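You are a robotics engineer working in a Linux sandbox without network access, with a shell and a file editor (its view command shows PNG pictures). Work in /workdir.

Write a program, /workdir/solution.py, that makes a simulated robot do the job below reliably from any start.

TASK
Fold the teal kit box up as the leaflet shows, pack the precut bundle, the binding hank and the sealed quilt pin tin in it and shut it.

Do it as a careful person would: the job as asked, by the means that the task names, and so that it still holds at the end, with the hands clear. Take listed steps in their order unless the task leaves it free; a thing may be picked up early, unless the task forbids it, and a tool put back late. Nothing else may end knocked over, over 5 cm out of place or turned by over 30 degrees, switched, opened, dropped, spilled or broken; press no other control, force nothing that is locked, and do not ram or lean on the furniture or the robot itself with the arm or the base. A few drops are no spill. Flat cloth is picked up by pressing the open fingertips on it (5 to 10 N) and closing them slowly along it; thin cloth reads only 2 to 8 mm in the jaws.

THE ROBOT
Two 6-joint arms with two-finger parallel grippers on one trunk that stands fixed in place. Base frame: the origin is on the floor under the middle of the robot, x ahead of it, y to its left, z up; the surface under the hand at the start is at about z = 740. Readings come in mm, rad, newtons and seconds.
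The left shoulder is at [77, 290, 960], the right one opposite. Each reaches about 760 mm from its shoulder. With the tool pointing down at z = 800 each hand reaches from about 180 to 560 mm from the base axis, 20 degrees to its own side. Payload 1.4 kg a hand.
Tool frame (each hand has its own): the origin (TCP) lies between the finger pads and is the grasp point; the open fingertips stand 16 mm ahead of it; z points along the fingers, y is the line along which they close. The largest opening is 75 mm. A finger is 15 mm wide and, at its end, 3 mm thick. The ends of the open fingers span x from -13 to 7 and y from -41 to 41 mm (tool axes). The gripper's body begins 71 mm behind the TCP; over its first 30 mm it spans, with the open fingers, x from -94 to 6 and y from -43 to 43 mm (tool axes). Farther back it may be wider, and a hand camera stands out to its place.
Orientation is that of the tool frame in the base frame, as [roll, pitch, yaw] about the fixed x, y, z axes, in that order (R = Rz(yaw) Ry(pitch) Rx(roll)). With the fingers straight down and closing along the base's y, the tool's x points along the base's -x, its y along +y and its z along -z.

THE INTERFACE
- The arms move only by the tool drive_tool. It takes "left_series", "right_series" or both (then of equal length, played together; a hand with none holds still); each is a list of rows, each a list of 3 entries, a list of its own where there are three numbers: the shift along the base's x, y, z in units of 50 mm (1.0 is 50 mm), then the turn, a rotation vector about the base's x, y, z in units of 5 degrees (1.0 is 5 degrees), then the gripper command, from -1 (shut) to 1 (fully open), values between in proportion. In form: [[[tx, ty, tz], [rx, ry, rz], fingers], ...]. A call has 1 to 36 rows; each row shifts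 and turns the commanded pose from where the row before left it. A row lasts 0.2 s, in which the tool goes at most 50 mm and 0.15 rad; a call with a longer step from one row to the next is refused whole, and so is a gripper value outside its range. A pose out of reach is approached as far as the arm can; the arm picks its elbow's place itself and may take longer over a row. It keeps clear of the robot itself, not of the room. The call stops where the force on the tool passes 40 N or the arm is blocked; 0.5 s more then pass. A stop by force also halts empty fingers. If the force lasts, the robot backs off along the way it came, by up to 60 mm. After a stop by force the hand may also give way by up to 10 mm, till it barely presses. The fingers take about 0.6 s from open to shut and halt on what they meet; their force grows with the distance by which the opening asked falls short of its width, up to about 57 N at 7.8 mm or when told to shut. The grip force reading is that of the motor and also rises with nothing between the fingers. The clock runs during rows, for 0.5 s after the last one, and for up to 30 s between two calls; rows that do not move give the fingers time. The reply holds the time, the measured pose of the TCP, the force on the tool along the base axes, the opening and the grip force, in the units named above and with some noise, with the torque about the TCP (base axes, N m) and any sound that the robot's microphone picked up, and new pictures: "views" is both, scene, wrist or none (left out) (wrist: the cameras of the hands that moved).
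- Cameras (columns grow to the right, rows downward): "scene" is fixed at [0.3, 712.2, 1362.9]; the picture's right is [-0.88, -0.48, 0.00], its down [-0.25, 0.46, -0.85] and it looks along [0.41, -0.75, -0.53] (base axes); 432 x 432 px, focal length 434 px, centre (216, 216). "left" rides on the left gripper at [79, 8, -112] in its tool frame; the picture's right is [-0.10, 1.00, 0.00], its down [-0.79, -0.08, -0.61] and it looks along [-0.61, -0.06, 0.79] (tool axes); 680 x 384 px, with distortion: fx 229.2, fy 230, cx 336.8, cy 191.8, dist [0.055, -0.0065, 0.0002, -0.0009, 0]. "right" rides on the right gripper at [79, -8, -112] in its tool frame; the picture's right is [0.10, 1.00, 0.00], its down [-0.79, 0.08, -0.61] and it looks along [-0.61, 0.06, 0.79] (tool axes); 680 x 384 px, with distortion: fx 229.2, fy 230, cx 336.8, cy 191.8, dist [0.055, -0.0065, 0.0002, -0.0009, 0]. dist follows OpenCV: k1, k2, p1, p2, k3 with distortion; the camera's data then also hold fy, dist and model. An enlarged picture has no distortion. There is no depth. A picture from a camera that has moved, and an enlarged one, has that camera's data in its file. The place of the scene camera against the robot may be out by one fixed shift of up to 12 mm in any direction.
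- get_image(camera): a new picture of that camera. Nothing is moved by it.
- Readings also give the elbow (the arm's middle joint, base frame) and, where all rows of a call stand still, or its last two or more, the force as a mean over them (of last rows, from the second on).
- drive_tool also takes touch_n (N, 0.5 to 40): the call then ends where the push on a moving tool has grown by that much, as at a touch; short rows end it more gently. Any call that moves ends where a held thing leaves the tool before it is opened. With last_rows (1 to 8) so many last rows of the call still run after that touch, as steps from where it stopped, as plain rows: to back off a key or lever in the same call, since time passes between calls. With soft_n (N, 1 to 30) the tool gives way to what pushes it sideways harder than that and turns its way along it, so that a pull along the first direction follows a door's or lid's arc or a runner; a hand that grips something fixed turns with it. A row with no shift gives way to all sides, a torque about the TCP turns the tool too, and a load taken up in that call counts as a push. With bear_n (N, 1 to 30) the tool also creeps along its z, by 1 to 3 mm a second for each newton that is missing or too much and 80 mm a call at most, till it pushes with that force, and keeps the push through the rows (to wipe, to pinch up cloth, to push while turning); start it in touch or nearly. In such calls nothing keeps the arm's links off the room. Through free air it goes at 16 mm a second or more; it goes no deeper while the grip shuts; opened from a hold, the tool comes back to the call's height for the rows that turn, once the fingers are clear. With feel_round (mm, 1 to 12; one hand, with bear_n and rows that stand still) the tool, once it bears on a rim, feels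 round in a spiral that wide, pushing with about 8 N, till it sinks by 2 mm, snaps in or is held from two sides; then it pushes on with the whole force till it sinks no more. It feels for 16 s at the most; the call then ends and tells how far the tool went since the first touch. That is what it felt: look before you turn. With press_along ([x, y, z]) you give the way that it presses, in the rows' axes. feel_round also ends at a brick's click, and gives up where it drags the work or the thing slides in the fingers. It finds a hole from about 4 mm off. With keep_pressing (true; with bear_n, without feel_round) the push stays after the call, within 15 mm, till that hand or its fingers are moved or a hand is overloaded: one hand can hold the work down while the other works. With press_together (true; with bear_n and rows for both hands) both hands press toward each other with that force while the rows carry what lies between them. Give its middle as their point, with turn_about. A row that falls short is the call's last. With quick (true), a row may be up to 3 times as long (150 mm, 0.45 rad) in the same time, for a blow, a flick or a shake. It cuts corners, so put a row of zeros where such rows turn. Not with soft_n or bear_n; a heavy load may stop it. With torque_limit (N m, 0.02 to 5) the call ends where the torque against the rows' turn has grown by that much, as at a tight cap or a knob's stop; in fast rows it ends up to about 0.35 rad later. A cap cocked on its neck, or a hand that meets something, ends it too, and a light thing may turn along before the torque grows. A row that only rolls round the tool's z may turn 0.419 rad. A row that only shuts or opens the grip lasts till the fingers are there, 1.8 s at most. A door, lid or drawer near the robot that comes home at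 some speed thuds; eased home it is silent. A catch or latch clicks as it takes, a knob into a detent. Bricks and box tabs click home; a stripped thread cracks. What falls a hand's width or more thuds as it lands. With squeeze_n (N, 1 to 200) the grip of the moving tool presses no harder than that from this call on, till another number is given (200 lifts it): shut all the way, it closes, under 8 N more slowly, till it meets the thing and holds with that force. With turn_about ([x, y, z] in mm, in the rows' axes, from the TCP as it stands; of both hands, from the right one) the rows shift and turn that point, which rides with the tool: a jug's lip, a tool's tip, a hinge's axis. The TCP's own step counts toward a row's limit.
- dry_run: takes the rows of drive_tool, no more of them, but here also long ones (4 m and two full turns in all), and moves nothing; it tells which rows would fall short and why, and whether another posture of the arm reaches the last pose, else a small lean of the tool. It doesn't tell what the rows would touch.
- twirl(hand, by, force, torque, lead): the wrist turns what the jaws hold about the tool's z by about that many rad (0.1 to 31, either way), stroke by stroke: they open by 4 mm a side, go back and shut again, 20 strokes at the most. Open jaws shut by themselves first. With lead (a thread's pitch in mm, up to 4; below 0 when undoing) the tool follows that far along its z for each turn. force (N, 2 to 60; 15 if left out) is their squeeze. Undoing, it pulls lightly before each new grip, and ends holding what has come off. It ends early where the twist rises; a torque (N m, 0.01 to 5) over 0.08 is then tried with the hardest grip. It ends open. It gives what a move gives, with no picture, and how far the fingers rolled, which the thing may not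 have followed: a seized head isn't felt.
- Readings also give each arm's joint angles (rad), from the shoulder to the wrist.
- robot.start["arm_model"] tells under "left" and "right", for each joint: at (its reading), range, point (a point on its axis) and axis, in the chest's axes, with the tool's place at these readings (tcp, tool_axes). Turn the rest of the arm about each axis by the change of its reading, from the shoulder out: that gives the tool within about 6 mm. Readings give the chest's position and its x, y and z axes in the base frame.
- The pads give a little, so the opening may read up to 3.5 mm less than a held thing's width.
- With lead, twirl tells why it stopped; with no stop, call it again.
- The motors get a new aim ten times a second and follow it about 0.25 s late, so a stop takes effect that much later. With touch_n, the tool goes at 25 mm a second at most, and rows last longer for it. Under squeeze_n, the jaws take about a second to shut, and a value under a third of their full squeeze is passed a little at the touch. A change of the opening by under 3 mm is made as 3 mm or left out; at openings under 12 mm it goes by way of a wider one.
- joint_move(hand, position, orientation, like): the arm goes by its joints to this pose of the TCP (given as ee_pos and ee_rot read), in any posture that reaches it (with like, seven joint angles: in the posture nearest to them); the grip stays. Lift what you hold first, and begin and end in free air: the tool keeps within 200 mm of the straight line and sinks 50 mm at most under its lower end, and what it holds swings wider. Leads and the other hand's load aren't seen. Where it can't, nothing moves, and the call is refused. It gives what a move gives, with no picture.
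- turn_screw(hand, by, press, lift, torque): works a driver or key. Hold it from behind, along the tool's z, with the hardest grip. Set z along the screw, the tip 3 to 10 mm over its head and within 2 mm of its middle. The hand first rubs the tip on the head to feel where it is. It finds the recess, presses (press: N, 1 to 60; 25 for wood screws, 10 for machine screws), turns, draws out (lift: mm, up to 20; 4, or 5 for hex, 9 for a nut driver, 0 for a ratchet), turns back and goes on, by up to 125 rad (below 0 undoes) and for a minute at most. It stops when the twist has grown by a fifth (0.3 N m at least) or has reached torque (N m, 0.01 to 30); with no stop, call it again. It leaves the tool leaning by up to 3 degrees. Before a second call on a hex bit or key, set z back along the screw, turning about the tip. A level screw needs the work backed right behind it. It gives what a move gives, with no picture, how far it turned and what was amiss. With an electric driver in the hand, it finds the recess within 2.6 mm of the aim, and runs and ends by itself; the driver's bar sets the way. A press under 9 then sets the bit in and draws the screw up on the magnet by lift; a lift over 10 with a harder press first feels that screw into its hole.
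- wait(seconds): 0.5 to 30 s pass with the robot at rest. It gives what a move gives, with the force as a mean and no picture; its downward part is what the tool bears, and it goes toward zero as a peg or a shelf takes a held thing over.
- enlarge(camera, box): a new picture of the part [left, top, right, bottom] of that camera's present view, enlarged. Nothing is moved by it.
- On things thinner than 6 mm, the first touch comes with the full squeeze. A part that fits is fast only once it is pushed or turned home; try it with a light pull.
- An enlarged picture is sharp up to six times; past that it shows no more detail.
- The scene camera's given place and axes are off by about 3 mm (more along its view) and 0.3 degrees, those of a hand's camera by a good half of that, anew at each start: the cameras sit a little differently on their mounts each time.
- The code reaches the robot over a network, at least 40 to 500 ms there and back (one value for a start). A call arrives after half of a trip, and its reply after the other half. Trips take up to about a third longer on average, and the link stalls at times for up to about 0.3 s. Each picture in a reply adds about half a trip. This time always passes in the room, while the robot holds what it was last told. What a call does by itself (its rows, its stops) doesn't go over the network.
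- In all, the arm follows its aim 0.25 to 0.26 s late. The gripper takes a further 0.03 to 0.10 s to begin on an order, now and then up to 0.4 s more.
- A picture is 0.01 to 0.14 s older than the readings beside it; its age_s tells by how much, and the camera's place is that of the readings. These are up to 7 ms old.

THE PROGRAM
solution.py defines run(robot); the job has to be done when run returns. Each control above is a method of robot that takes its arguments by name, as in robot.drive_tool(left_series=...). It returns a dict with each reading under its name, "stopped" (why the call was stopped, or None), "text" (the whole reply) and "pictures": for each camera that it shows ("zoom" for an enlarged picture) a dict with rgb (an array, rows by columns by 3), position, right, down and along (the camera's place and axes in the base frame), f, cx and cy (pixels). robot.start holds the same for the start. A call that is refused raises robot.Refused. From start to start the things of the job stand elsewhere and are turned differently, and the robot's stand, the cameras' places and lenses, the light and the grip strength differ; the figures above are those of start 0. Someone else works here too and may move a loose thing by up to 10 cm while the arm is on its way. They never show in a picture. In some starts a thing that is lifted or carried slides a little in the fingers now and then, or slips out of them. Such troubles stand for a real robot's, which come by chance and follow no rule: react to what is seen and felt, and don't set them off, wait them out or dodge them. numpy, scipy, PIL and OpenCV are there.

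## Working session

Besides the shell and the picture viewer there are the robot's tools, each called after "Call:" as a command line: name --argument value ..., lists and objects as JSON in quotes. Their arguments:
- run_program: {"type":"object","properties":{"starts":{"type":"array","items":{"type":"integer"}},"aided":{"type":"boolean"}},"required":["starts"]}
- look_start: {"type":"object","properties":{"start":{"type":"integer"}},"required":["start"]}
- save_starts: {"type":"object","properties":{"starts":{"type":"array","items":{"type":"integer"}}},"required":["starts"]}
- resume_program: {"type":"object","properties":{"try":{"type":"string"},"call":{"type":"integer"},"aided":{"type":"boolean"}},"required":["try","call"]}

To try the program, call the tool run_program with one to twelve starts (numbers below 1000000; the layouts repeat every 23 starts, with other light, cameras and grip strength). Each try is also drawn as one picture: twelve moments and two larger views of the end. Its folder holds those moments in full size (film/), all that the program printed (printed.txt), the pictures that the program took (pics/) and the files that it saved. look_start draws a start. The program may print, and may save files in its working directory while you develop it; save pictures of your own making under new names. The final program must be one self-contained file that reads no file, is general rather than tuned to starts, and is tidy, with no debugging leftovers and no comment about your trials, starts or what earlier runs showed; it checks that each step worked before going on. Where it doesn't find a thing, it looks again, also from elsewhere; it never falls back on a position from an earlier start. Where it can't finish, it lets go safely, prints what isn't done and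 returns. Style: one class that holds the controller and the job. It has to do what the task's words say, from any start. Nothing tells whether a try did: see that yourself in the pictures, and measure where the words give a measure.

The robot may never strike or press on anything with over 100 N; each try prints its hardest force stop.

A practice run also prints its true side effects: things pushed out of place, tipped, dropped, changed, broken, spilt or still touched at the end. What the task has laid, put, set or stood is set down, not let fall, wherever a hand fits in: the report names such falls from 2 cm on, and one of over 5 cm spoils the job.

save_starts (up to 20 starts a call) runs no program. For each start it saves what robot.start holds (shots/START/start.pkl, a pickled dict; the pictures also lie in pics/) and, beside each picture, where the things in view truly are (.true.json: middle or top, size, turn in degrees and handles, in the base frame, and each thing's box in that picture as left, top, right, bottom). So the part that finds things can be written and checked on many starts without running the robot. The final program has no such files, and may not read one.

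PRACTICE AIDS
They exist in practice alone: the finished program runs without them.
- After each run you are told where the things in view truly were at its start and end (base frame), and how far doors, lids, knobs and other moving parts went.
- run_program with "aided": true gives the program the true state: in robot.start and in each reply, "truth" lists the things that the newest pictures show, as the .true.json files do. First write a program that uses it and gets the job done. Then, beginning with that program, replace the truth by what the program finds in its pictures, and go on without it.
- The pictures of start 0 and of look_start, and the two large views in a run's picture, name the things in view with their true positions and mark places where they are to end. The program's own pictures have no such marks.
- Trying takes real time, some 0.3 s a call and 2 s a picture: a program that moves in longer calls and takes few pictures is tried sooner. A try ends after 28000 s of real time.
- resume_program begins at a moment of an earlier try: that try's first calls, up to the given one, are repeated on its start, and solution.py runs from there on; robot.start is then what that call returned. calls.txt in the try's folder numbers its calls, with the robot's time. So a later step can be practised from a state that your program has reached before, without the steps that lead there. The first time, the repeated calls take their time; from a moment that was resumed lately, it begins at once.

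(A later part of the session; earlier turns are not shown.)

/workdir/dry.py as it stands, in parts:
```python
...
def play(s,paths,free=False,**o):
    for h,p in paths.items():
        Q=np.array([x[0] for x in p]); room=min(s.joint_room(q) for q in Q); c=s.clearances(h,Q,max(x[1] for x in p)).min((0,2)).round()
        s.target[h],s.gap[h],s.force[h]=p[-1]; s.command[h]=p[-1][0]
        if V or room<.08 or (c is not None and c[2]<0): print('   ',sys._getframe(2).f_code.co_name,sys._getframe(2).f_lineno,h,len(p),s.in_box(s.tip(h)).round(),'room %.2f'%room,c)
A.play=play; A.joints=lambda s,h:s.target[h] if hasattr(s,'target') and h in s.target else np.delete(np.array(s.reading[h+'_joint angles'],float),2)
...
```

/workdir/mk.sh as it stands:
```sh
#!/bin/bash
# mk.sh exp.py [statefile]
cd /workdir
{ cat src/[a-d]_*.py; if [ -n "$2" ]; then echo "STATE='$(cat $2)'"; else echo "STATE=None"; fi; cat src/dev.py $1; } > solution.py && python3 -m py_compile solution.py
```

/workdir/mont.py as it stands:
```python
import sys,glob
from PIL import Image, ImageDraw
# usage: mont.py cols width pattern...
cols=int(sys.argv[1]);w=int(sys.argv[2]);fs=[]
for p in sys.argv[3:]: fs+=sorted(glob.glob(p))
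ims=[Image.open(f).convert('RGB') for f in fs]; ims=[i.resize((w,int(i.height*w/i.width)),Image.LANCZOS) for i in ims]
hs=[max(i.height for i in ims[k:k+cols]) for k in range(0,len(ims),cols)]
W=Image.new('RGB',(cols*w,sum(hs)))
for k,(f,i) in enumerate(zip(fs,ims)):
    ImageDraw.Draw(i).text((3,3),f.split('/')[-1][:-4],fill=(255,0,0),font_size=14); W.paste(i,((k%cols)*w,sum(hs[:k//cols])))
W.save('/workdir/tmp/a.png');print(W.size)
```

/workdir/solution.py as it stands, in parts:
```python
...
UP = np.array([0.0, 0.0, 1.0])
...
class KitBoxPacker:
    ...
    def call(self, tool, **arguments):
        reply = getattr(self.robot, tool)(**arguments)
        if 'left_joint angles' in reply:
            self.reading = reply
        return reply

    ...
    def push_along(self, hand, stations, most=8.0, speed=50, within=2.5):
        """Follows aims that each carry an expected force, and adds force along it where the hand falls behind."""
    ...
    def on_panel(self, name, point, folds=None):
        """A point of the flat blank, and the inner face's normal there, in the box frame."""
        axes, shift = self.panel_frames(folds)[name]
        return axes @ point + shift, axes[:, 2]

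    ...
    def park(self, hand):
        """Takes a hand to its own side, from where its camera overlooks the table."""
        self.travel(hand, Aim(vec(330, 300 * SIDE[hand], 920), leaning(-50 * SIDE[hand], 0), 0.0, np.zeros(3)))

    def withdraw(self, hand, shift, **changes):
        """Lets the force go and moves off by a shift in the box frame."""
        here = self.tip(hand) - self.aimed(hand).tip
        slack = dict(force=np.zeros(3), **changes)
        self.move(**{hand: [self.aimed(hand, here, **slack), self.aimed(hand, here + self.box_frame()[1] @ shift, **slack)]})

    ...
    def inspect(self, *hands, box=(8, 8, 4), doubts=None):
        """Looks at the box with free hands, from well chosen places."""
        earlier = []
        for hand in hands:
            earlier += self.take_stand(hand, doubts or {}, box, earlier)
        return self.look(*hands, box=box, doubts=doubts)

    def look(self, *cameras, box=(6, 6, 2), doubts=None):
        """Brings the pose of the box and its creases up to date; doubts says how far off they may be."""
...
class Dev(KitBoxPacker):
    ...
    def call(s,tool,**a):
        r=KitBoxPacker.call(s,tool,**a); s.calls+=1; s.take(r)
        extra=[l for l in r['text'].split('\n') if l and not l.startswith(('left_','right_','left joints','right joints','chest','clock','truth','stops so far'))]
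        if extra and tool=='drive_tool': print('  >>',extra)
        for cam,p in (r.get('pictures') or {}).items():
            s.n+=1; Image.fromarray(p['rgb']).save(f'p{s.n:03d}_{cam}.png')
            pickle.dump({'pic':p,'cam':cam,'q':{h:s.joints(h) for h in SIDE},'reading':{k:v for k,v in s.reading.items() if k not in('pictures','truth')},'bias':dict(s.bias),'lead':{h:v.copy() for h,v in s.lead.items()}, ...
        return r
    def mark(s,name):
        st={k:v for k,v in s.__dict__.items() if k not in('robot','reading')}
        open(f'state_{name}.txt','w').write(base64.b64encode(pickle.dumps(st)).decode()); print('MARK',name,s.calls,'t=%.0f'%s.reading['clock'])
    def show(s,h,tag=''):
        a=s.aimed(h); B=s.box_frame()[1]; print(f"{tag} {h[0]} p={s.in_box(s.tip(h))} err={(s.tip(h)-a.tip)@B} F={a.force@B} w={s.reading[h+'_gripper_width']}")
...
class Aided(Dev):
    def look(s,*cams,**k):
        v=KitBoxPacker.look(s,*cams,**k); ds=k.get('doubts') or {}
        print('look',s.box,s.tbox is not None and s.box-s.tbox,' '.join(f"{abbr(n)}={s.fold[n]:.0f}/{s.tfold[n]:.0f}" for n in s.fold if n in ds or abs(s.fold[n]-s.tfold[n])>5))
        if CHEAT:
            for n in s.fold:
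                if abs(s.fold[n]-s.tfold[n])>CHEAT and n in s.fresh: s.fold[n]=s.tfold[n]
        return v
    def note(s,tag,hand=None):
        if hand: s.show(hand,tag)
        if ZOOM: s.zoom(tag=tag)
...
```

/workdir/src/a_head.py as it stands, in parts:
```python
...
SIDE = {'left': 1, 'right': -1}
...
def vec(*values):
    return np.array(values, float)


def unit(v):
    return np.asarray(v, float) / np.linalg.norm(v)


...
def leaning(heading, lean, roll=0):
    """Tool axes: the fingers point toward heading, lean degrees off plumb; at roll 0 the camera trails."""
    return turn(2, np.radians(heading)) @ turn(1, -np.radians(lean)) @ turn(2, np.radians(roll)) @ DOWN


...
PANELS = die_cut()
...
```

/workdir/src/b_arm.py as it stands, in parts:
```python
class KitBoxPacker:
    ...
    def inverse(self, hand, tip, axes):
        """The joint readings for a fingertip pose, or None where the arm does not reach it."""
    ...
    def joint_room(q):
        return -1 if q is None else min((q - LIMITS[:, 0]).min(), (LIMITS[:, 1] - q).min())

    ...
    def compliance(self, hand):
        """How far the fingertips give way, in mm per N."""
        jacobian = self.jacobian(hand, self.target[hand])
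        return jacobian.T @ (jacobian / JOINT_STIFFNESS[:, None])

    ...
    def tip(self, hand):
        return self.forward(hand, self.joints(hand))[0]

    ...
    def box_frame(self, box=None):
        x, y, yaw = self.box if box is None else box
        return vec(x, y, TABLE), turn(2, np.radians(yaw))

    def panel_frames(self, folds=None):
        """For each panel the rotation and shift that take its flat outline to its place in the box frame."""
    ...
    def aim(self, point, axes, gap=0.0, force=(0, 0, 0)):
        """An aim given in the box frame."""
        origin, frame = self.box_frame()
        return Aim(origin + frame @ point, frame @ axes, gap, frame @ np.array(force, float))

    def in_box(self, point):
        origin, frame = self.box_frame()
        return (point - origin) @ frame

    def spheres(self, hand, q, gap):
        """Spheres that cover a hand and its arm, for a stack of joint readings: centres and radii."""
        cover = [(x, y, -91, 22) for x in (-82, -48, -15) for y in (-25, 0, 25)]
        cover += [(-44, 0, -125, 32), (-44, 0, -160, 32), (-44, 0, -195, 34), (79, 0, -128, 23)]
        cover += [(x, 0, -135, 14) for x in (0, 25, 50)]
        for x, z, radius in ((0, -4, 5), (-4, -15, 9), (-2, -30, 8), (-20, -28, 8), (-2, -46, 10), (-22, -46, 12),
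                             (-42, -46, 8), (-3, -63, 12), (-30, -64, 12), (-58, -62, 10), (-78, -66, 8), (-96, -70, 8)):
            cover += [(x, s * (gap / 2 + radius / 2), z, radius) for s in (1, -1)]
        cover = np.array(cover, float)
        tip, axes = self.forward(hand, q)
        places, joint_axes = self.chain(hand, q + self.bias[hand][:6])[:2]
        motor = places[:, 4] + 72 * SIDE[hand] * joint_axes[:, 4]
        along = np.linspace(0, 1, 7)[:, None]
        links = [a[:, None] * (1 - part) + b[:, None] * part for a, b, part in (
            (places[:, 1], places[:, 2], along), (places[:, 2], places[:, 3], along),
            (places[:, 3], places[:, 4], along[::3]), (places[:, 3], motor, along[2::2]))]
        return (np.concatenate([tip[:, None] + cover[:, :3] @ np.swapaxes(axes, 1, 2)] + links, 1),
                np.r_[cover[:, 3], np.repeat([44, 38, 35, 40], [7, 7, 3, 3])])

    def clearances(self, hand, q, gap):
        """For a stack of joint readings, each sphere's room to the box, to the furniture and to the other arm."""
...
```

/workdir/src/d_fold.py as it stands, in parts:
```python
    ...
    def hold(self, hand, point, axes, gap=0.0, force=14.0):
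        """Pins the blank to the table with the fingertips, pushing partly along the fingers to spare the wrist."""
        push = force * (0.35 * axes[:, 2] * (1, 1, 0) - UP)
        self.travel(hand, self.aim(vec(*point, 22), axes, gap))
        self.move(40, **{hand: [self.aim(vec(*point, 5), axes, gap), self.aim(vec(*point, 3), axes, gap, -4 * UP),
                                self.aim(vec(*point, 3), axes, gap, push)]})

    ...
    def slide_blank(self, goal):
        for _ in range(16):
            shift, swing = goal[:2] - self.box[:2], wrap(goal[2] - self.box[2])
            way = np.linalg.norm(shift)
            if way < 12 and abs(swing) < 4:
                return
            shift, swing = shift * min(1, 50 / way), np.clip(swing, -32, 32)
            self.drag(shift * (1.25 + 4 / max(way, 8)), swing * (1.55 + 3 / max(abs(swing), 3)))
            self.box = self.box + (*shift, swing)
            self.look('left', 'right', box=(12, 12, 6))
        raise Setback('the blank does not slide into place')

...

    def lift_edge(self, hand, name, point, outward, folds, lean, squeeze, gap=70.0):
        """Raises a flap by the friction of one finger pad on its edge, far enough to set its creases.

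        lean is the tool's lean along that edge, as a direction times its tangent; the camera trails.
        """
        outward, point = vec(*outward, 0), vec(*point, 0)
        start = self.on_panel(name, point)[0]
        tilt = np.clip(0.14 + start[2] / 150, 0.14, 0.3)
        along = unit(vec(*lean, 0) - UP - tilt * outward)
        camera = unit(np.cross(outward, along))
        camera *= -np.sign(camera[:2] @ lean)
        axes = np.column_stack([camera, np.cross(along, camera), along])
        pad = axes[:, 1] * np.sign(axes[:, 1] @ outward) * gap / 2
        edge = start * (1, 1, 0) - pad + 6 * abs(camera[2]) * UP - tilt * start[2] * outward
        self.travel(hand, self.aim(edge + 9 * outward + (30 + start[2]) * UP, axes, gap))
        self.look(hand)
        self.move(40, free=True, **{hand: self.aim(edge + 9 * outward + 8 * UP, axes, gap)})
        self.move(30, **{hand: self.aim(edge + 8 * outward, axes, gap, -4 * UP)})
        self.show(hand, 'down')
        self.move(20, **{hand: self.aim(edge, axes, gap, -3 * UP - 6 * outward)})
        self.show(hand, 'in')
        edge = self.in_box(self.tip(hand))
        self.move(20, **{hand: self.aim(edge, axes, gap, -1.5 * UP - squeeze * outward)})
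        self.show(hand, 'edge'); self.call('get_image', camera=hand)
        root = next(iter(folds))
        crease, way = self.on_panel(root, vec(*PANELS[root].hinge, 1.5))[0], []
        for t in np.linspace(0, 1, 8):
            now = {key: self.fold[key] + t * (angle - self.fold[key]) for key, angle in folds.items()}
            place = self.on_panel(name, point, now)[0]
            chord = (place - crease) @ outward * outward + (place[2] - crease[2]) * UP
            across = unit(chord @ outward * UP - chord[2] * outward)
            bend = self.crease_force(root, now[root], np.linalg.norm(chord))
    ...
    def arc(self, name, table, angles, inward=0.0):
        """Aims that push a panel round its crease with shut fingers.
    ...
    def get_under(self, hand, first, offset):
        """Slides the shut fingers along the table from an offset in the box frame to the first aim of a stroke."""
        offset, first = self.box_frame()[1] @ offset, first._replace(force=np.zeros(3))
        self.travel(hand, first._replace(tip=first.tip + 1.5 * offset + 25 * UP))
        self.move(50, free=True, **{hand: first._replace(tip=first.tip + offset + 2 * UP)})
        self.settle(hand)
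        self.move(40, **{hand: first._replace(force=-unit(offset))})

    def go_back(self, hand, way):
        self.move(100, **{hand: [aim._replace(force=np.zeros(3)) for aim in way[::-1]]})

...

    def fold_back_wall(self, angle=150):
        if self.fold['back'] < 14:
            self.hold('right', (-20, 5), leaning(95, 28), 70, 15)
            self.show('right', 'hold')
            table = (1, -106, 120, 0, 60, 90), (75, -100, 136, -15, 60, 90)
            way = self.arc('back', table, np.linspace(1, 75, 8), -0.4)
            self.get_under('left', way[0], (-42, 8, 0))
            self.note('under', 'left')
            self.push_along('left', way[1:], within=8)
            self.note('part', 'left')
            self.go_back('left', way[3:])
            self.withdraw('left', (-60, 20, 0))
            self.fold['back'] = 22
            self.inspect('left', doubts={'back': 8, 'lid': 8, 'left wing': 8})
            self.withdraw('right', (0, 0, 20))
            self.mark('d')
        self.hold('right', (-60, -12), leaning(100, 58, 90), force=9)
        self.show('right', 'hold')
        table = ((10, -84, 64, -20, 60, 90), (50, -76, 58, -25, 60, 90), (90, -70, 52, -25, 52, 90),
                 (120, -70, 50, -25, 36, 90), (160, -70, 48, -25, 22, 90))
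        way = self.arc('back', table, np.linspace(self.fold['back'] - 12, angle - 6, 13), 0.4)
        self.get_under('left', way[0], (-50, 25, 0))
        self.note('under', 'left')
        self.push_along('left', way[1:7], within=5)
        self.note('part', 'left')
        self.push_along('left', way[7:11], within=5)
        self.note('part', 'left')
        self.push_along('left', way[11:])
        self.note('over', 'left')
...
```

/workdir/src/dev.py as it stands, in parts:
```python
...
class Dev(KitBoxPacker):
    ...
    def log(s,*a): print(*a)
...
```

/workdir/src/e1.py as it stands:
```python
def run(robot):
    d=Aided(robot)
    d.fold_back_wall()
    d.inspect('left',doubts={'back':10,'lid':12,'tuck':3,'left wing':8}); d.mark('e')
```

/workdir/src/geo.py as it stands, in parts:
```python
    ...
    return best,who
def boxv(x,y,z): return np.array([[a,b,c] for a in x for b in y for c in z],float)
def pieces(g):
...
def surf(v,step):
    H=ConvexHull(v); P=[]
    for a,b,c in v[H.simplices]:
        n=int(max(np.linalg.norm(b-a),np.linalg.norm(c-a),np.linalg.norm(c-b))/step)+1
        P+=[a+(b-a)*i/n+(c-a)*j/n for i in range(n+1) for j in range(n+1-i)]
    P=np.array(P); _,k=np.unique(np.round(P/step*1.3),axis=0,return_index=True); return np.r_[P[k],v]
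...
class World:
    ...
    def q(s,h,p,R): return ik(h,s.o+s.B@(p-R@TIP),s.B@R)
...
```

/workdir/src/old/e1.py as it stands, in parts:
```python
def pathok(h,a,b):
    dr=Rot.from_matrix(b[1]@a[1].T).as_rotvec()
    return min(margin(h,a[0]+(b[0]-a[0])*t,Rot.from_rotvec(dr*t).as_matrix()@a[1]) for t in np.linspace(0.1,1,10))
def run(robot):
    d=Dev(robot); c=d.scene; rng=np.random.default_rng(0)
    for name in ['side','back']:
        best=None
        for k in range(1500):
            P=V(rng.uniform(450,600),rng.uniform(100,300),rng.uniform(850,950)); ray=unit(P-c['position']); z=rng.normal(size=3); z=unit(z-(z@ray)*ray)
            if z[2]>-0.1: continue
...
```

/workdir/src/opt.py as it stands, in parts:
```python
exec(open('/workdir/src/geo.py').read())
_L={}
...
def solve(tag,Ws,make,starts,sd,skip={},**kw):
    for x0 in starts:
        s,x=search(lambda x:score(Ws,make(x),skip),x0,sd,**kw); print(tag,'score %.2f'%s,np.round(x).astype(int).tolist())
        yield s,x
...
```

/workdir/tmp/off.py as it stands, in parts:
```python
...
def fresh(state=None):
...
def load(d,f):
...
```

View /workdir/tmp/a.png

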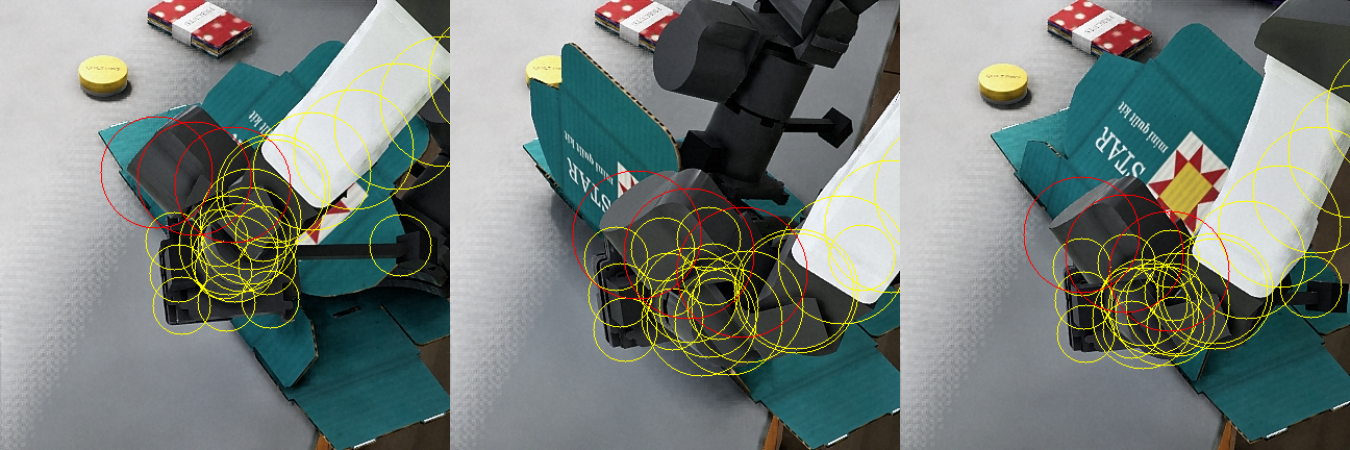

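```bash
cd /workdir && python3 - <<'E'
s=open('src/b_arm.py').read()
s=s.replace('''        motor = places[:, 4] + 72 * SIDE[hand] * joint_axes[:, 4]
''','''        motor = places[:, 4] + 68 * SIDE[hand] * joint_axes[:, 4]
        forearm = places[:, 3] - places[:, 2]
        elbow = places[:, 2] + 0.05 * forearm - 0.2 * np.cross(joint_axes[:, 2], forearm)
''').replace("(places[:, 2], places[:, 3], along),\n","(elbow, places[:, 3], along),\n")
open('src/b_arm.py','w').write(s)
E
cat > tmp/t1.py <<'E'
exec(open('/workdir/tmp/off.py').read())
d=fresh('/workdir/runs/034_start19/state_e.txt'); B=d.box_frame()[1]
for f in ['p045_zoom','p046_zoom','p047_zoom','p048_zoom']:
    D,v=load(d,'/workdir/runs/034_start19/'+f+'.pkl'); r=D['reading']; print(f,r['clock'],np.array(r['left_contact_force'])@B,np.array(r['right_contact_force'])@B,d.in_box(d.tip('left')))
    d.target['left']=D['q']['left']; print((B.T@d.compliance('left')@B).round(1).tolist())
E
python3 tmp/t1.py; tail -22 runs/034_start19/calls.txt | cut -c1-150
```

```text
p045_zoom 283.0 [-0.2  0.6 -3.8] [ 2.  -2.8 11.5] [-82.9  64.   54.3]
[[3.4, 1.8, 2.8], [1.8, 5.9, 0.3], [2.8, 0.3, 4.8]]
p046_zoom 286.0 [-4.1  2.5  3.7] [ 3.  -3.  10.8] [-78.8  31.5  41.1]
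[[6.1, 1.9, 3.8], [1.9, 6.0, 0.2], [3.8, 0.2, 4.2]]
p047_zoom 288.2 [0.5 7.6 6.5] [ 3.4 -1.7  9.9] [-75.4  43.3  23.8]
[[7.5, 1.7, 4.0], [1.7, 6.3, 0.4], [4.0, 0.4, 3.8]]
p048_zoom 293.1 [ 2.6  2.5 -3.3] [ 2.  -1.8 10.4] [-141.4  114.2   66.4]
[[2.4, 1.3, 1.9], [1.3, 5.8, 0.2], [1.9, 0.2, 4.2]]
129 273.0 s drive_tool
130 273.9 s drive_tool
131 274.7 s drive_tool
132 276.7 s drive_tool
133 276.9 s enlarge
134 278.4 s drive_tool
135 279.9 s drive_tool
136 281.3 s drive_tool
137 282.1 s drive_tool
138 283.0 s drive_tool
139 283.1 s enlarge
140 284.5 s drive_tool
141 286.0 s drive_tool
142 286.1 s enlarge
143 287.3 s drive_tool
144 288.2 s drive_tool
145 288.3 s enlarge
146 291.5 s drive_tool
147 293.1 s drive_tool
148 293.2 s enlarge
149 298.4 s drive_tool
150 298.6 s get_image
```

```bash
cd /workdir
python3 - <<'E'
s=open('src/d_fold.py').read()
s=s.replace("0.35 * axes[:, 2]","0.25 * axes[:, 2]")
s=s.replace("self.hold('right', (-60, -12), leaning(100, 58, 90), force=9)","self.hold('right', (-82, -20), leaning(84, 58, 90), force=9)")
s=s.replace("(120, -70, 50, -25, 36, 90), (160, -70, 48, -25, 22, 90))","(120, -62, 52, -15, 38, 90), (160, -55, 52, 0, 22, 90))").replace("angle - 6, 13), 0.4)","angle - 6, 13), 0.1)")
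open('src/d_fold.py','w').write(s)
E
./mk.sh src/e1.py runs/034_start19/state_d.txt; python3 dry.py -v
```

```text
    hold 745 right 19 [-82. -20.  22.] room 0.40 [ 14. -17.  48.]
    hold 746 right 7 [-82. -20.   3.] room 0.41 [ -5. -20. 151.]
    get_under 840 left 18 [-158.  158.   42.] room 0.53 [ 19.  18. 167.]
    get_under 841 left 4 [-133.  146.   19.] room 0.56 [ 22.  -5. 141.]
    get_under 843 left 7 [-83. 121.  17.] room 0.61 [-15.  -7. 100.]
    push_along 319 left 4 [-79. 108.  36.] room 0.68 [-22.  -1.  95.]
    push_along 319 left 4 [-75.  90.  49.] room 0.68 [-22.  17.  84.]
    push_along 319 left 4 [-72.  69.  54.] room 0.73 [-21.  28.  66.]
    push_along 319 left 4 [-67.  49.  53.] room 0.83 [-22.  31.  42.]
    push_along 319 left 4 [-62.  31.  45.] room 0.84 [ 2. 24. 15.]
    push_along 319 left 4 [-58.  17.  32.] room 0.78 [ 22.  11. -15.]
    go_back 846 left 15 [-75.  90.  49.] room 0.71 [-21.  11. -15.]
    withdraw 458 left 5 [-125.  120.   69.] room 0.61 [-17.  26.  84.]
    take_stand 720 left 17 [-172.   22.  254.] room 0.69 [ 22.  52. 108.]
mark e
dry ok
```

```bash
cd /workdir && cat > tmp/plan.py <<'E'
exec(open('/workdir/tmp/off.py').read())
from scipy.spatial import ConvexHull
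_g=open('/workdir/src/geo.py').read(); exec(_g[_g.index('def boxv'):_g.index('_H={}')])
d=fresh(); _L={}
def hull(g):
    g=round(g/5)*5
    if g not in _L: _L[g]=np.concatenate([surf(v,6 if i in(0,2) else 14) for i,v in enumerate(pieces(g))])
    return _L[g]
EDG={n:(p.outline,np.array([unit(e)[::-1]*(1,-1) for e in np.roll(p.outline,-1,0)-p.outline])) for n,p in PANELS.items()}
for n,p in PANELS.items():
    H=ConvexHull(p.outline); EDG[n]=H.equations
_F={}
def frames(f):
    k=tuple(sorted(f.items()))
    if k not in _F: d.fold={n:0. for n in d.fold}; _F[k]=d.panel_frames(f)
    return _F[k]
def cardist(f,P,skip=()):
    out=[]
    for n,(R,t) in frames(f).items():
        if n in skip: out.append(np.full(len(P),999.)); continue
        Q=(P-t)@R; e=(Q[:,:2]@EDG[n][:,:2].T+EDG[n][:,2]).max(1); out.append(np.hypot(np.maximum(e,0),np.maximum(np.abs(Q[:,2]-1.5)-1.5,0)))
    out=np.array(out); return out.min(0),out.argmin(0)
NAMES=list(PANELS)
def evalu(box,f,hands,skip=()):
    d.box=np.array(box,float); out=[]; qs={}
    for h,p,R,g in hands:
        a=d.aim(vec(*p),R,g); q=d.inverse(h,a.tip,a.axes); qs[h]=q
        H=hull(g); H=H[-H[:,2]>14]; P=H@R.T+p; c,w=cardist(f,P,skip); sc=np.maximum(1,60/-H[:,2]); i=(c*sc).argmin()
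        r=dict(room=d.joint_room(q),card=(c*sc)[i]-1.0*(c<1).sum(),who=(NAMES[w[i]],H[i].round().tolist()),table=((P[:,2]-1)*sc).min(),arm=99)
        if q is not None:
            C,rad=d.spheres(h,q[None],g); k=rad>=35; c,w=cardist(f,d.in_box(C[0][k])); r['arm']=min((c-rad[k]).min(),(690-C[0][:,0]-rad).min())
        out.append(r)
    gap=99
    if len(hands)==2 and all(q is not None for q in qs.values()):
        (A,ra),(B,rb)=[d.spheres(h,qs[h][None],g) for h,p,R,g in hands]; gap=(np.linalg.norm(A[0][:,None]-B[0],axis=-1)-ra[:,None]-rb).min()
    return out,gap
def near(box): return [np.add(box,e) for e in((15,-12,5),(15,12,-5),(-15,0,0))]
def score(box,states,skip=()):
    v=[]
    for f,*hands in states:
        rs,gap=evalu(box,f,hands,skip); v.append((gap-22)/14)
        for r in rs: v+=[r['room']/.2,r['card']/12,r['table']/6,r['arm']/15]
        for b in near(box):
            d.box=b
            for h,p,R,g in hands: a=d.aim(vec(*p),R,g); v.append(d.joint_room(d.inverse(h,a.tip,a.axes))/.15)
    v=np.array(v); return -np.log(np.exp(-4*np.clip(v,-30,2)).sum())/4
def rep(box,states,skip=()):
    for f,*hands in states:
        rs,gap=evalu(box,f,hands,skip); print(' | '.join(f"{h[0][0]} {np.round(h[1])} m={r['room']:.2f} c={r['card']:.0f} {r['who'][0]}{np.int_(r['who'][1])} t={min(99,r['table']):.0f} a={min(99,r['arm']):.0f}" for h,r in zip(hands,rs)),f'gap={gap:.0f}' if gap!=99 else '')
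def search(fn,x0,sd,n=12,pop=24,seed=0,lo=None,hi=None):
    rng=np.random.default_rng(seed); m=np.array(x0,float); sd=np.array(sd,float); best=(fn(m),m)
    for i in range(n):
        X=m+sd*rng.standard_normal((pop,len(m))); X[0]=best[1]
        if lo is not None: X=np.clip(X,lo,hi)
        s=np.array([fn(x) for x in X]); k=np.argsort(-s)[:pop//4]
        if s[k[0]]>best[0]: best=(s[k[0]],X[k[0]])
        sd=.6*sd+.4*np.sqrt(((X[k]-m)**2).mean(0)); m=X[k].mean(0)
    return best
def best(box,make,starts,sd,skip=(),bonus=lambda x:0,**kw):
    R=[search(lambda x:score(box,make(x),skip)+bonus(x),x0,sd,**kw) for x0 in starts]
    for s,x in R: print('score %.2f'%s,np.round(x).astype(int).tolist())
    x=max(R,key=lambda r:r[0])[1]; rep(box,make(x),skip); return x
def on(f,n,x,y,z=1.5): R,t=frames(f)[n]; return R@vec(x,y,z)+t
def lerp(a,b,t): return np.asarray(a,float)*(1-t)+np.asarray(b,float)*t
def draw(f,hands,az=-60,el=30,size=420,span=620):
    a,e=np.radians([az,el]); view=vec(np.cos(e)*np.cos(a),np.cos(e)*np.sin(a),np.sin(e)); rt=vec(-np.sin(a),np.cos(a),0); up=np.cross(view,rt); tri=[]
    def add(v,col):
        H=ConvexHull(v)
        for t,eq in zip(v[H.simplices],H.equations):
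            if eq[:3]@view>0: tri.append((t,np.array(col)*(.45+.55*abs(eq[:3]@unit(view+vec(0,0,.8)+.5*rt)))))
    for n,(R,t) in frames(f).items(): add(np.array([[x,y,z] for x,y in PANELS[n].outline for z in(0,3)])@R.T+t,(40,190,190))
    for h,p,R,g in hands:
        for v in pieces(g): add(v@R.T+p,(230,120,90) if h=='left' else (130,130,240))
    img=np.full((size,size,3),235,np.uint8); Zb=np.full((size,size),-1e9); yy,xx=np.mgrid[:size,:size]
    for t,col in tri:
        t=t-vec(0,20,60); u=np.c_[t@rt,-t@up]*size/span+size/2; m=np.zeros((size,size),np.uint8); cv2.fillConvexPoly(m,np.round(u*16).astype('i4'),1,shift=4)
        try: c=np.linalg.solve(np.c_[u,np.ones(3)],t@view)
        except Exception: continue
        k=m>0; z=np.clip(c[0]*xx[k]+c[1]*yy[k]+c[2],(t@view).min(),(t@view).max()); ok=z>Zb[k]; Zb[yy[k][ok],xx[k][ok]]=z[ok]; img[yy[k][ok],xx[k][ok]]=col
    return img
E
cat > tmp/p1.py <<'E'
exec(open('/workdir/tmp/plan.py').read())
box=tuple(map(float,sys.argv[1:4]))
def make(x):
    hold=('right',vec(x[0],x[1],3),leaning(*x[2:5]),0); out=[]
    for a,L in ((100,12),(115,12),(128,12),(140,5),(150,-8)):
        t=(a-100)/50; f={'back':a,'lid':L}
        out.append((f,('left',on(f,'back',*lerp((-70,111),(x[5],111),t),-3),leaning(*lerp((-25,50,90),x[6:9],t)),0),hold))
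    return out
best(box,make,[[-82,-25,84,58,90,-45,0,25,90],[-60,-40,100,58,90,-50,-20,30,60],[60,-25,100,58,-90,-40,-20,30,90],[0,-30,130,58,90,-20,-20,30,90]],[15,6,12,3,10,15,20,8,25],lo=[-90,-32,0,0,-180,-85,-90,0,-180],hi=[90,20,200,64,180,80,90,45,180],n=12)
E
time python3 tmp/p1.py 425 -20 -42
```

```text
score 0.20 [-90, -32, 89, 54, 91, -46, -46, 18, 96]
score 0.20 [-87, -32, 91, 54, 89, -47, -56, 23, 90]
score 0.20 [65, -32, 87, 54, -89, -71, -14, 32, 94]
score 0.17 [-90, -31, 93, 54, 88, -28, -26, 30, 73]
l [-70.  54.  53.] m=0.83 c=19 lid[  6   2 -16] t=67 a=99 | r [-87. -32.   3.] m=0.41 c=9 front[  3  43 -74] t=11 a=90 gap=87
l [-63.  41.  51.] m=0.93 c=36 lid[  6   2 -16] t=76 a=99 | r [-87. -32.   3.] m=0.41 c=9 front[  3  43 -74] t=11 a=58 gap=82
l [-57.  31.  45.] m=1.00 c=48 back[  6   2 -16] t=80 a=99 | r [-87. -32.   3.] m=0.41 c=9 front[  3  43 -74] t=11 a=34 gap=73
l [-51.  22.  38.] m=0.97 c=56 lid[  6   7 -53] t=82 a=99 | r [-87. -32.   3.] m=0.41 c=9 front[  3  43 -74] t=11 a=33 gap=65
l [-47.  16.  31.] m=0.82 c=55 lid[  6 -17 -58] t=80 a=99 | r [-87. -32.   3.] m=0.41 c=4 left wing[-38 -43 -74] t=11 a=33 gap=60
real	0m33.029s
user	0m32.898s
sys	0m0.060s
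```

```bash
cd /workdir && python3 - <<'E'
s=open('src/d_fold.py').read()
s=s.replace("self.hold('right', (-82, -20), leaning(84, 58, 90), force=9)","self.hold('right', (-84, -25), leaning(90, 55, 90), force=9.5)")
s=s.replace("(120, -62, 52, -15, 38, 90), (160, -55, 52, 0, 22, 90))","(120, -60, 52, -35, 38, 90), (150, -47, 52, -48, 22, 90))")
open('src/d_fold.py','w').write(s)
E
./mk.sh src/e1.py runs/034_start19/state_d.txt; python3 dry.py
```

```text
mark e
dry ok
```

Call:
resume_program --try "034_start19" --call 125 --aided true

```text
start 19: the program crashed; ended at 264 s after 2 calls; force stops 0; side effects: none; picture: runs/035_start19/film.png
truly, at the start (base frame, mm): teal kit box middle [463.0, -45.0, 741.0], turned -81.0 degrees; precut bundle middle [567.0, -341.0, 749.0], turned 65.0 degrees; teal kit box inside top [466.0, -44.0, 743.0], turned -81.0 degrees; binding hank middle [555.0, 411.0, 748.0], turned -178.0 degrees; sealed quilt pin tin middle [630.0, -224.0, 748.0], turned -167.0 degrees; teal kit box left front ear middle [357.0, 61.0, 741.0], turned to -0.0 degrees (shut 90.0, open 0.0); teal kit box left wall top middle [437.0, 113.0, 741.0], turned to 0.0 degrees (shut 90.0, open 0.0); teal kit box left inner wall middle [432.0, 144.0, 741.0], turned to 0.0 degrees (shut 90.0, open 0.0); teal kit box left outer wall middle [442.0, 81.0, 741.0], turned to -0.0 degrees (shut 90.0, open 0.0); teal kit box right front ear middle [396.0, -178.0, 741.0], turned to -0.0 degrees (shut 90.0, open 0.0); teal kit box front wall middle [376.0, -59.0, 741.0], turned to 0.0 degrees (shut 90.0, open 0.0); teal kit box left back ear middle [529.0, 88.0, 741.0], turned to 0.0 degrees (shut 90.0, open 0.0); teal kit box right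 outer wall middle [483.0, -171.0, 741.0], turned to -0.0 degrees (shut 90.0, open 0.0); teal kit box right wall top middle [488.0, -203.0, 741.0], turned to 0.0 degrees (shut 90.0, open 0.0); teal kit box right inner wall middle [493.0, -234.0, 741.0], turned to 0.0 degrees (shut 90.0, open 0.0); teal kit box back wall middle [550.0, -31.0, 741.0], turned to -0.0 degrees (shut 90.0, open 0.0)
truly, at the end (base frame, mm): teal kit box middle [420.0, -18.0, 741.0], turned -40.0 degrees; precut bundle middle [567.0, -341.0, 749.0], turned 65.0 degrees; teal kit box inside top [423.0, -15.0, 743.0], turned -40.0 degrees; binding hank middle [555.0, 411.0, 748.0], turned -178.0 degrees; sealed quilt pin tin middle [630.0, -224.0, 748.0], turned -167.0 degrees; teal kit box left outer wall middle [323.0, 65.0, 742.0], turned to 0.1 degrees (shut 90.0, open 0.0); teal kit box left front ear middle [272.0, -5.0, 742.0], turned to 0.0 degrees (shut 90.0, open 0.0); teal kit box left lid wing middle [439.0, 170.0, 806.0], turned to 12.4 degrees (shut 90.0, open 0.0); teal kit box left wall top middle [299.0, 86.0, 742.0], turned to -0.0 degrees (shut 90.0, open 0.0); teal kit box front wall middle [363.0, -84.0, 742.0], turned to 0.3 degrees (shut 90.0, open 0.0); teal kit box left inner wall middle [275.0, 107.0, 742.0], turned to -0.0 degrees (shut 90.0, open 0.0); teal kit box left back ear middle [383.0, 125.0, 753.0], turned to 0.0 degrees (shut 90.0, open 0.0); teal kit box back wall middle [476.0, 47.0, 754.0], turned to 24.9 degrees (shut 90.0, open 0.0); teal kit box tuck flap middle [564.0, 150.0, 854.0], turned to 0.8 degrees (shut 90.0, open 0.0); teal kit box lid middle [522.0, 101.0, 802.0], turned to 13.9 degrees (shut 90.0, open 0.0); teal kit box right front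 ear middle [456.0, -162.0, 742.0], turned to 0.0 degrees (shut 90.0, open 0.0)
truly, parts that move: teal kit box left front ear turns from 90 (shut) to 0 (open) degrees: -0 at the start, -0 to -0 on the way, 0 at the end; teal kit box left wall top turns from 90 (shut) to 0 (open) degrees: 0 at the start, 0 to 0 on the way, -0 at the end; teal kit box left inner wall turns from 90 (shut) to 0 (open) degrees: 0 at the start, 0 to 0 on the way, -0 at the end; teal kit box left outer wall turns from 90 (shut) to 0 (open) degrees: -0 at the start, -0 to 0.2 on the way, 0.1 at the end; teal kit box right front ear turns from 90 (shut) to 0 (open) degrees: -0 at the start, -0 to -0 on the way, 0 at the end; teal kit box front wall turns from 90 (shut) to 0 (open) degrees: 0 at the start, 0 to 0.3 on the way, 0.3 at the end; teal kit box left back ear turns from 90 (shut) to 0 (open) degrees: 0 at the start, 0 to 0 on the way, 0 at the end; teal kit box right outer wall turns from 90 (shut) to 0 (open) degrees: -0 at the start, -0 to -0 on the way, 0 at the end
  >> ["right hand out of reach, approached as far as the arm can: row 3 (row 3: the arm would meet the robot's body; short by 4.0 mm and 0.0 rad)", 'the right forearm leant on something, up to 18 N']
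Traceback (most recent call last):
  File "solution.py", line 942, in run
    d.fold_back_wall()
    ~~~~~~~~~~~~~~~~^^
  File "solution.py", line 866, in fold_back_wall
    self.hold('right', (-84, -25), leaning(90, 55, 90), force=9.5)
    ~~~~~~~~~^^^^^^^^^^^^^^^^^^^^^^^^^^^^^^^^^^^^^^^^^^^^^^^^^^^^^
  File "solution.py", line 746, in hold
    self.move(40, **{hand: [self.aim(vec(*point, 5), axes, gap), self.aim(vec(*point, 3), axes, gap, -4 * UP),
    ~~~~~~~~~^^^^^^^^^^^^^^^^^^^^^^^^^^^^^^^^^^^^^^^^^^^^^^^^^^^^^^^^^^^^^^^^^^^^^^^^^^^^^^^^^^^^^^^^^^^^^^^^^
  File "solution.py", line 307, in move
    self.play(paths, free, **options)
    ~~~~~~~~~^^^^^^^^^^^^^^^^^^^^^^^^
  File "solution.py", line 281, in play
    raise Setback(f'a move was cut short ({reply["stopped"] or "out of reach"})')
<run_path>.Setback: a move was cut short (out of reach)
```

```bash
cd /workdir && ls runs/035_start19/film; python3 mont.py 2 680 runs/035_start19/film.png runs/032_start19/p050_right.png; python3 -c "
from PIL import Image
im=Image.open('runs/035_start19/film.png'); print(im.size); w,h=im.size; im.crop((0,h*3//5-40,w,h)).save('tmp/a.png')"
```

```text
00_209s.png
01_209s.png
02_227s.png
03_227s.png
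04_227s.png
05_241s.png
06_241s.png
07_254s.png
08_254s.png
09_254s.png
10_264s.png
11_264s.png
(1360, 531)
(1280, 1000)
```

View /workdir/tmp/a.png

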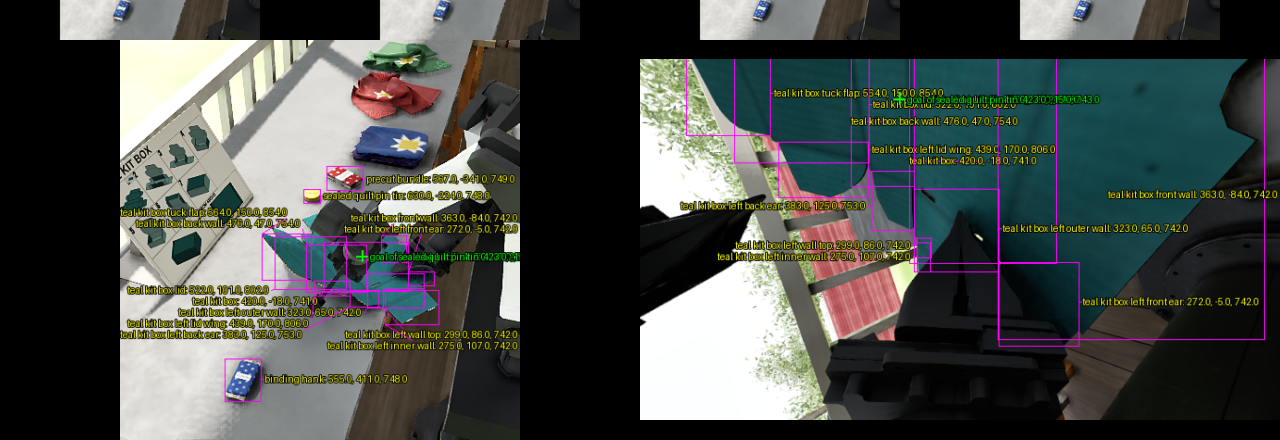

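```bash
cd /workdir && python3 - <<'E'
s=open('tmp/plan.py').read()
s=s.replace("r['arm']=min((c-rad[k]).min(),(690-C[0][:,0]-rad).min())","r['arm']=min((c-rad[k]).min(),d.clearances(h,q[None],g)[0,1][rad>=30].min()+8); _F.pop((),0)")
open('tmp/plan.py','w').write(s)
s=open('dry.py').read()
s=s.replace("c=s.clearances(h,Q,max(x[1] for x in p)).min((0,2)).round()","C=s.clearances(h,Q,max(x[1] for x in p)); C[:,1,s.spheres(h,Q[:1],0)[1]<30]=99; c=C.min((0,2)).round()").replace("(c is not None and c[2]<0)","c[1:].min()<0")
open('dry.py','w').write(s)
E
cat > tmp/p2.py <<'E'
exec(open('/workdir/tmp/plan.py').read())
box=tuple(map(float,sys.argv[1:4]))
def make(x):
    hold=('left',vec(x[0],x[1],3),leaning(*x[2:5]),0); out=[]
    for a in (14,45,90,125,152):
        t=(a-14)/138; f={'back':84,'lid':14,'left wing':12,'front':max(a,35)}
        out.append((f,('right',on(f|{'front':a},'front',x[5],-59-48,-3)+(0,0,3*(a<20)),leaning(*lerp(x[6:9],x[9:12],t)),0),hold))
    return out
best(box,make,[[-16,11,5,35,0,30,85,56,-85,90,50,-85],[-16,11,5,35,0,30,85,56,85,90,50,85]],[12,5,12,5,12,12,10,3,10,15,6,20],lo=[-50,0,-90,0,-180,-40,0,52,-180,0,20,-180],hi=[50,25,90,42,180,60,180,64,180,180,64,180],n=12,bonus=lambda x:-abs(x[0]-x[5])/300)
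E
(python3 tmp/p1.py 452 -25 -30 > tmp/o1.txt & python3 tmp/p2.py 452 -25 -32 > tmp/o2.txt; wait); cat tmp/o1.txt tmp/o2.txt
```

```text
score 0.08 [-85, -32, 94, 54, 88, -53, -65, 6, 99]
score 0.09 [-83, -32, 92, 54, 89, -58, -33, 17, 60]
score 0.20 [73, -32, 88, 54, -89, -72, -21, 42, 85]
score -0.02 [-90, -30, 93, 54, 86, -43, -55, 31, 91]
l [-70.  54.  53.] m=0.73 c=19 lid[  6   2 -16] t=67 a=63 | r [ 73. -32.   3.] m=0.89 c=9 front[  3 -43 -74] t=11 a=36 gap=167
l [-71.  41.  51.] m=0.73 c=25 back[  6   7 -16] t=67 a=63 | r [ 73. -32.   3.] m=0.89 c=9 front[  3 -43 -74] t=11 a=36 gap=158
l [-71.  31.  45.] m=0.73 c=29 back[  6   7 -16] t=65 a=63 | r [ 73. -32.   3.] m=0.89 c=9 front[  3 -43 -74] t=11 a=36 gap=149
l [-72.  22.  38.] m=0.75 c=33 back[  6   7 -16] t=61 a=63 | r [ 73. -32.   3.] m=0.89 c=9 tuck[   3   43 -108] t=11 a=36 gap=143
l [-72.  16.  31.] m=0.76 c=35 back[  6   7 -16] t=56 a=63 | r [ 73. -32.   3.] m=0.89 c=4 lid[  3  43 -74] t=11 a=36 gap=139
score 0.26 [-34, 16, 16, 31, -18, 28, 81, 60, -71, 104, 58, -98]
score -0.53 [-12, 10, 6, 42, -7, 1, 75, 56, 55, 109, 64, 62]
r [  28. -107.   12.] m=0.50 c=40 front[  0   9 -26] t=11 a=44 | l [-34.  16.   3.] m=1.12 c=13 left wing[   3   43 -108] t=44 a=18 gap=103
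r [ 28. -96.  32.] m=0.63 c=26 front[  6   7 -16] t=32 a=62 | l [-34.  16.   3.] m=1.12 c=13 left wing[   3   43 -108] t=44 a=18 gap=83
r [ 28. -64.  50.] m=0.78 c=48 front[-20   5 -14] t=50 a=63 | l [-34.  16.   3.] m=1.12 c=13 left wing[   3   43 -108] t=44 a=18 gap=51
r [ 28. -35.  43.] m=0.74 c=52 right front ear[-80   0 -60] t=41 a=63 | l [-34.  16.   3.] m=1.12 c=10 front[  3 -34 -74] t=44 a=18 gap=44
r [ 28. -19.  28.] m=0.71 c=31 right outer[-100  -43  -74] t=18 a=48 | l [-34.  16.   3.] m=1.12 c=13 front[  4 -13 -42] t=44 a=18 gap=43
```

```bash
cd /workdir && python3 - <<'E'
s=open('src/d_fold.py').read()
a=s.index("    def fold_back_wall(")
s=s[:a]+'''    def start_back_wall(self):
        self.hold('right', (-20, 5), leaning(95, 28), 70, 15)
        for _ in range(5):
            if self.on_panel('left wing', vec(-135, 190, 0))[0][2] > 9:
                break
            self.lift_edge('left', 'tuck', (-45, 283), (0, 1), {'back': 18, 'lid': 33, 'tuck': 3}, (0.45, 0),
                           3.0 if self.fold['lid'] < 2 else 1.8)
            self.inspect('left', doubts={'back': 2, 'lid': 6, 'tuck': 2}, box=(3, 3, 2))
        self.mark('b')
        table = (1, -106, 120, 0, 60, 90), (90, -98, 136, -18, 60, 90)
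        way = self.arc('back', table, np.linspace(1, 86, 9), -0.2)
        self.get_under('left', way[0], (-42, 8, 0))
        self.push_along('left', way[1:], within=8)
        self.note('part', 'left')
        self.go_back('left', way[3:])
        self.withdraw('left', (-60, 20, 0))
        self.fold['back'] = 32
        self.inspect('left', doubts={'back': 8, 'lid': 8, 'left wing': 8})
        self.withdraw('right', (0, 0, 20))

    def finish_back_wall(self, angle=150):
        self.hold('right', (-80, -27), leaning(92, 54, 89), force=9.5)
        self.look('left', box=(3, 3, 2))
        table = ((10, -84, 64, -20, 60, 90), (50, -76, 58, -25, 60, 90), (90, -70, 52, -25, 52, 90),
                 (120, -62, 52, -35, 36, 88), (150, -55, 52, -45, 20, 85))
        way = self.arc('back', table, np.linspace(self.fold['back'] - 14, angle - 5, 13), 0.1)
        self.get_under('left', way[0], (-50, 25, 0))
        self.note('under', 'left')
        self.push_along('left', way[1:7], within=5)
        self.note('part', 'left')
        self.push_along('left', way[7:11], within=5)
        self.note('part', 'left')
        self.push_along('left', way[11:])
        self.note('over', 'left')
        self.go_back('left', way[4:])
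        self.withdraw('left', (-50, 30, 20))
        self.fold['back'] = 83
        self.inspect('left', doubts={'back': 8, 'lid': 8, 'left wing': 8})
        self.withdraw('right', (0, 0, 20))

    def fold_front_wall(self, angle=152):
        self.park('right')
        self.hold('left', (-25, 14), leaning(14, 32, -16), force=14)
        for _ in range(4):
            if self.fold['front'] > 8:
                break
            self.lift_edge('right', 'front', (40, -116.5), (0, -1), {'front': 42}, (0.25, 0), 4.0, 45)
            self.inspect('right', doubts={'front': 8}, box=(3, 3, 2))
        self.mark('f')
        table = (0, -28, 48, 81, 59, -75), (150, -28, 48, 100, 57, -92)
        way = self.arc('front', table, np.linspace(3, angle - 5, 11), 0.1)
        self.get_under('right', way[0], (-3, -24, 0))
        self.push_along('right', way[1:])
        self.note('over', 'right')
        self.go_back('right', way[4:])
        self.withdraw('right', (0, -30, 20))
        self.fold['front'] = 84
        self.inspect('right', doubts={'front': 8})
        self.withdraw('left', (0, 0, 20))
'''
s=s.replace("""        self.show(hand, 'down')
""","").replace("""        self.show(hand, 'in')
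""","").replace("self.show(hand, 'edge'); self.call('get_image', camera=hand)","self.show(hand, 'edge')")
open('src/d_fold.py','w').write(s)
E
cat > src/e1.py <<'E'
def run(robot):
    d=Aided(robot)
    d.slide_blank(vec(456,-25,-30)); d.park('left'); d.mark('a')
    d.start_back_wall(); d.mark('c')
    d.finish_back_wall(); d.mark('d')
    d.fold_front_wall(); d.mark('g')
E
./mk.sh src/e1.py runs/027_start19/state_a.txt; sed -i 's/^    d.slide_blank.*/    d.box=vec(456,-25,-30); d.park("left")/; s/^    d.start_back_wall.*/    d.fold["lid"]=9; d.start_back_wall(); d.fold["lid"]=14/; s/^    d.fold_front_wall.*/    d.fold["front"]=15; d.fold_front_wall(); d.lift_edge("right", "front", (40, -116.5), (0, -1), {"front": 42}, (0.25, 0), 4.0, 45) if d.fold.update(front=0) is None else 0/' solution.py; python3 dry.py;  ./mk.sh src/e1.py runs/026_start19/state_cal.txt
```

```text
mark b
mark d
mark f
    lift_edge 814 right 8 [ 39. -80.  43.] room 0.89 [ -1.  55. -15.]
    lift_edge 816 right 7 [  39. -116.   47.] room 0.85 [ 36.  55. -15.]
dry ok
```

```bash
cd /workdir && python3 - <<'E'
s=open('src/d_fold.py').read()
s=s.replace("def lift_edge(self, hand, name, point, outward, folds, lean, squeeze, gap=70.0):","def lift_edge(self, hand, name, point, outward, folds, trail, lean, squeeze, gap=70.0):")
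s=s.replace("lean is the tool's lean along that edge, as a direction times its tangent; the camera trails.","trail is the way along that edge in which the camera stands out, and lean the tool's lean toward it.")
s=s.replace("along = unit(vec(*lean, 0) - UP - tilt * outward)","along = unit(-np.tan(np.radians(lean)) * vec(*trail, 0) - UP - tilt * outward)")
s=s.replace("camera *= -np.sign(camera[:2] @ lean)","camera *= np.sign(camera[:2] @ trail)")
s=s.replace("(0.45, 0),\n","(-1, 0), 24,\n").replace("(40, -116.5), (0, -1), {'front': 42}, (0.25, 0), 4.0, 45)","(60, -116.5), (0, -1), {'front': 42}, (-1, 0), -4, 4.0, 40)")
open('src/d_fold.py','w').write(s)
E
./mk.sh src/e1.py runs/027_start19/state_a.txt; sed -i 's/^    d.slide_blank.*/    d.box=vec(456,-25,-30); d.park("left")/; s/^    d.start_back_wall.*/    d.start_back_wall(); d.fold["lid"]=14/; s/^    d.fold_front_wall.*/    d.fold_front_wall()/' solution.py; python3 dry.py -v | grep -E "lift_edge" | awk 'NR<8 || (NR>40 && NR<49)';  ./mk.sh src/e1.py runs/026_start19/state_cal.txt
```

```text
    lift_edge 797 left 12 [-47. 257.  36.] room 0.38 [ 30.  46. 121.]
    lift_edge 799 left 3 [-47. 257.  15.] room 0.68 [ 11.  46. 129.]
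    lift_edge 800 left 2 [-47. 256.   7.] room 0.70 [  6.  46. 128.]
    lift_edge 801 left 2 [-47. 248.   7.] room 0.72 [ -1.  49. 120.]
    lift_edge 803 left 1 [-47. 248.   7.] room 0.73 [ -1.  51. 120.]
    lift_edge 814 left 15 [-47. 183. 156.] room 0.62 [-1. 51. 71.]
    lift_edge 816 left 9 [-47. 260. 102.] room 0.55 [95. 45. 71.]
    lift_edge 814 right 8 [ 60. -83.  42.] room 0.50 [-2. 55.  6.]
    lift_edge 816 right 7 [  60. -118.   46.] room 0.47 [35. 55.  6.]
    lift_edge 797 right 13 [  60. -106.   33.] room 0.58 [28. 55. 30.]
    lift_edge 799 right 3 [  60. -106.   11.] room 0.60 [10. 55. 32.]
    lift_edge 800 right 2 [  60. -105.    3.] room 0.65 [ 2. 55. 29.]
    lift_edge 801 right 2 [ 60. -97.   3.] room 0.64 [-2. 55. 21.]
    lift_edge 803 right 1 [ 60. -97.   3.] room 0.64 [-2. 55. 21.]
    lift_edge 814 right 8 [ 60. -83.  42.] room 0.50 [-2. 55.  6.]
```

```bash
cd /workdir && sed -i 's|swing \* (1.55 + 3 / max(abs(swing), 3))|swing * (1.5 + 6 / max(abs(swing), 3))|' src/d_fold.py && ./mk.sh src/e1.py runs/026_start19/state_cal.txt
```

```text
(no output)
```

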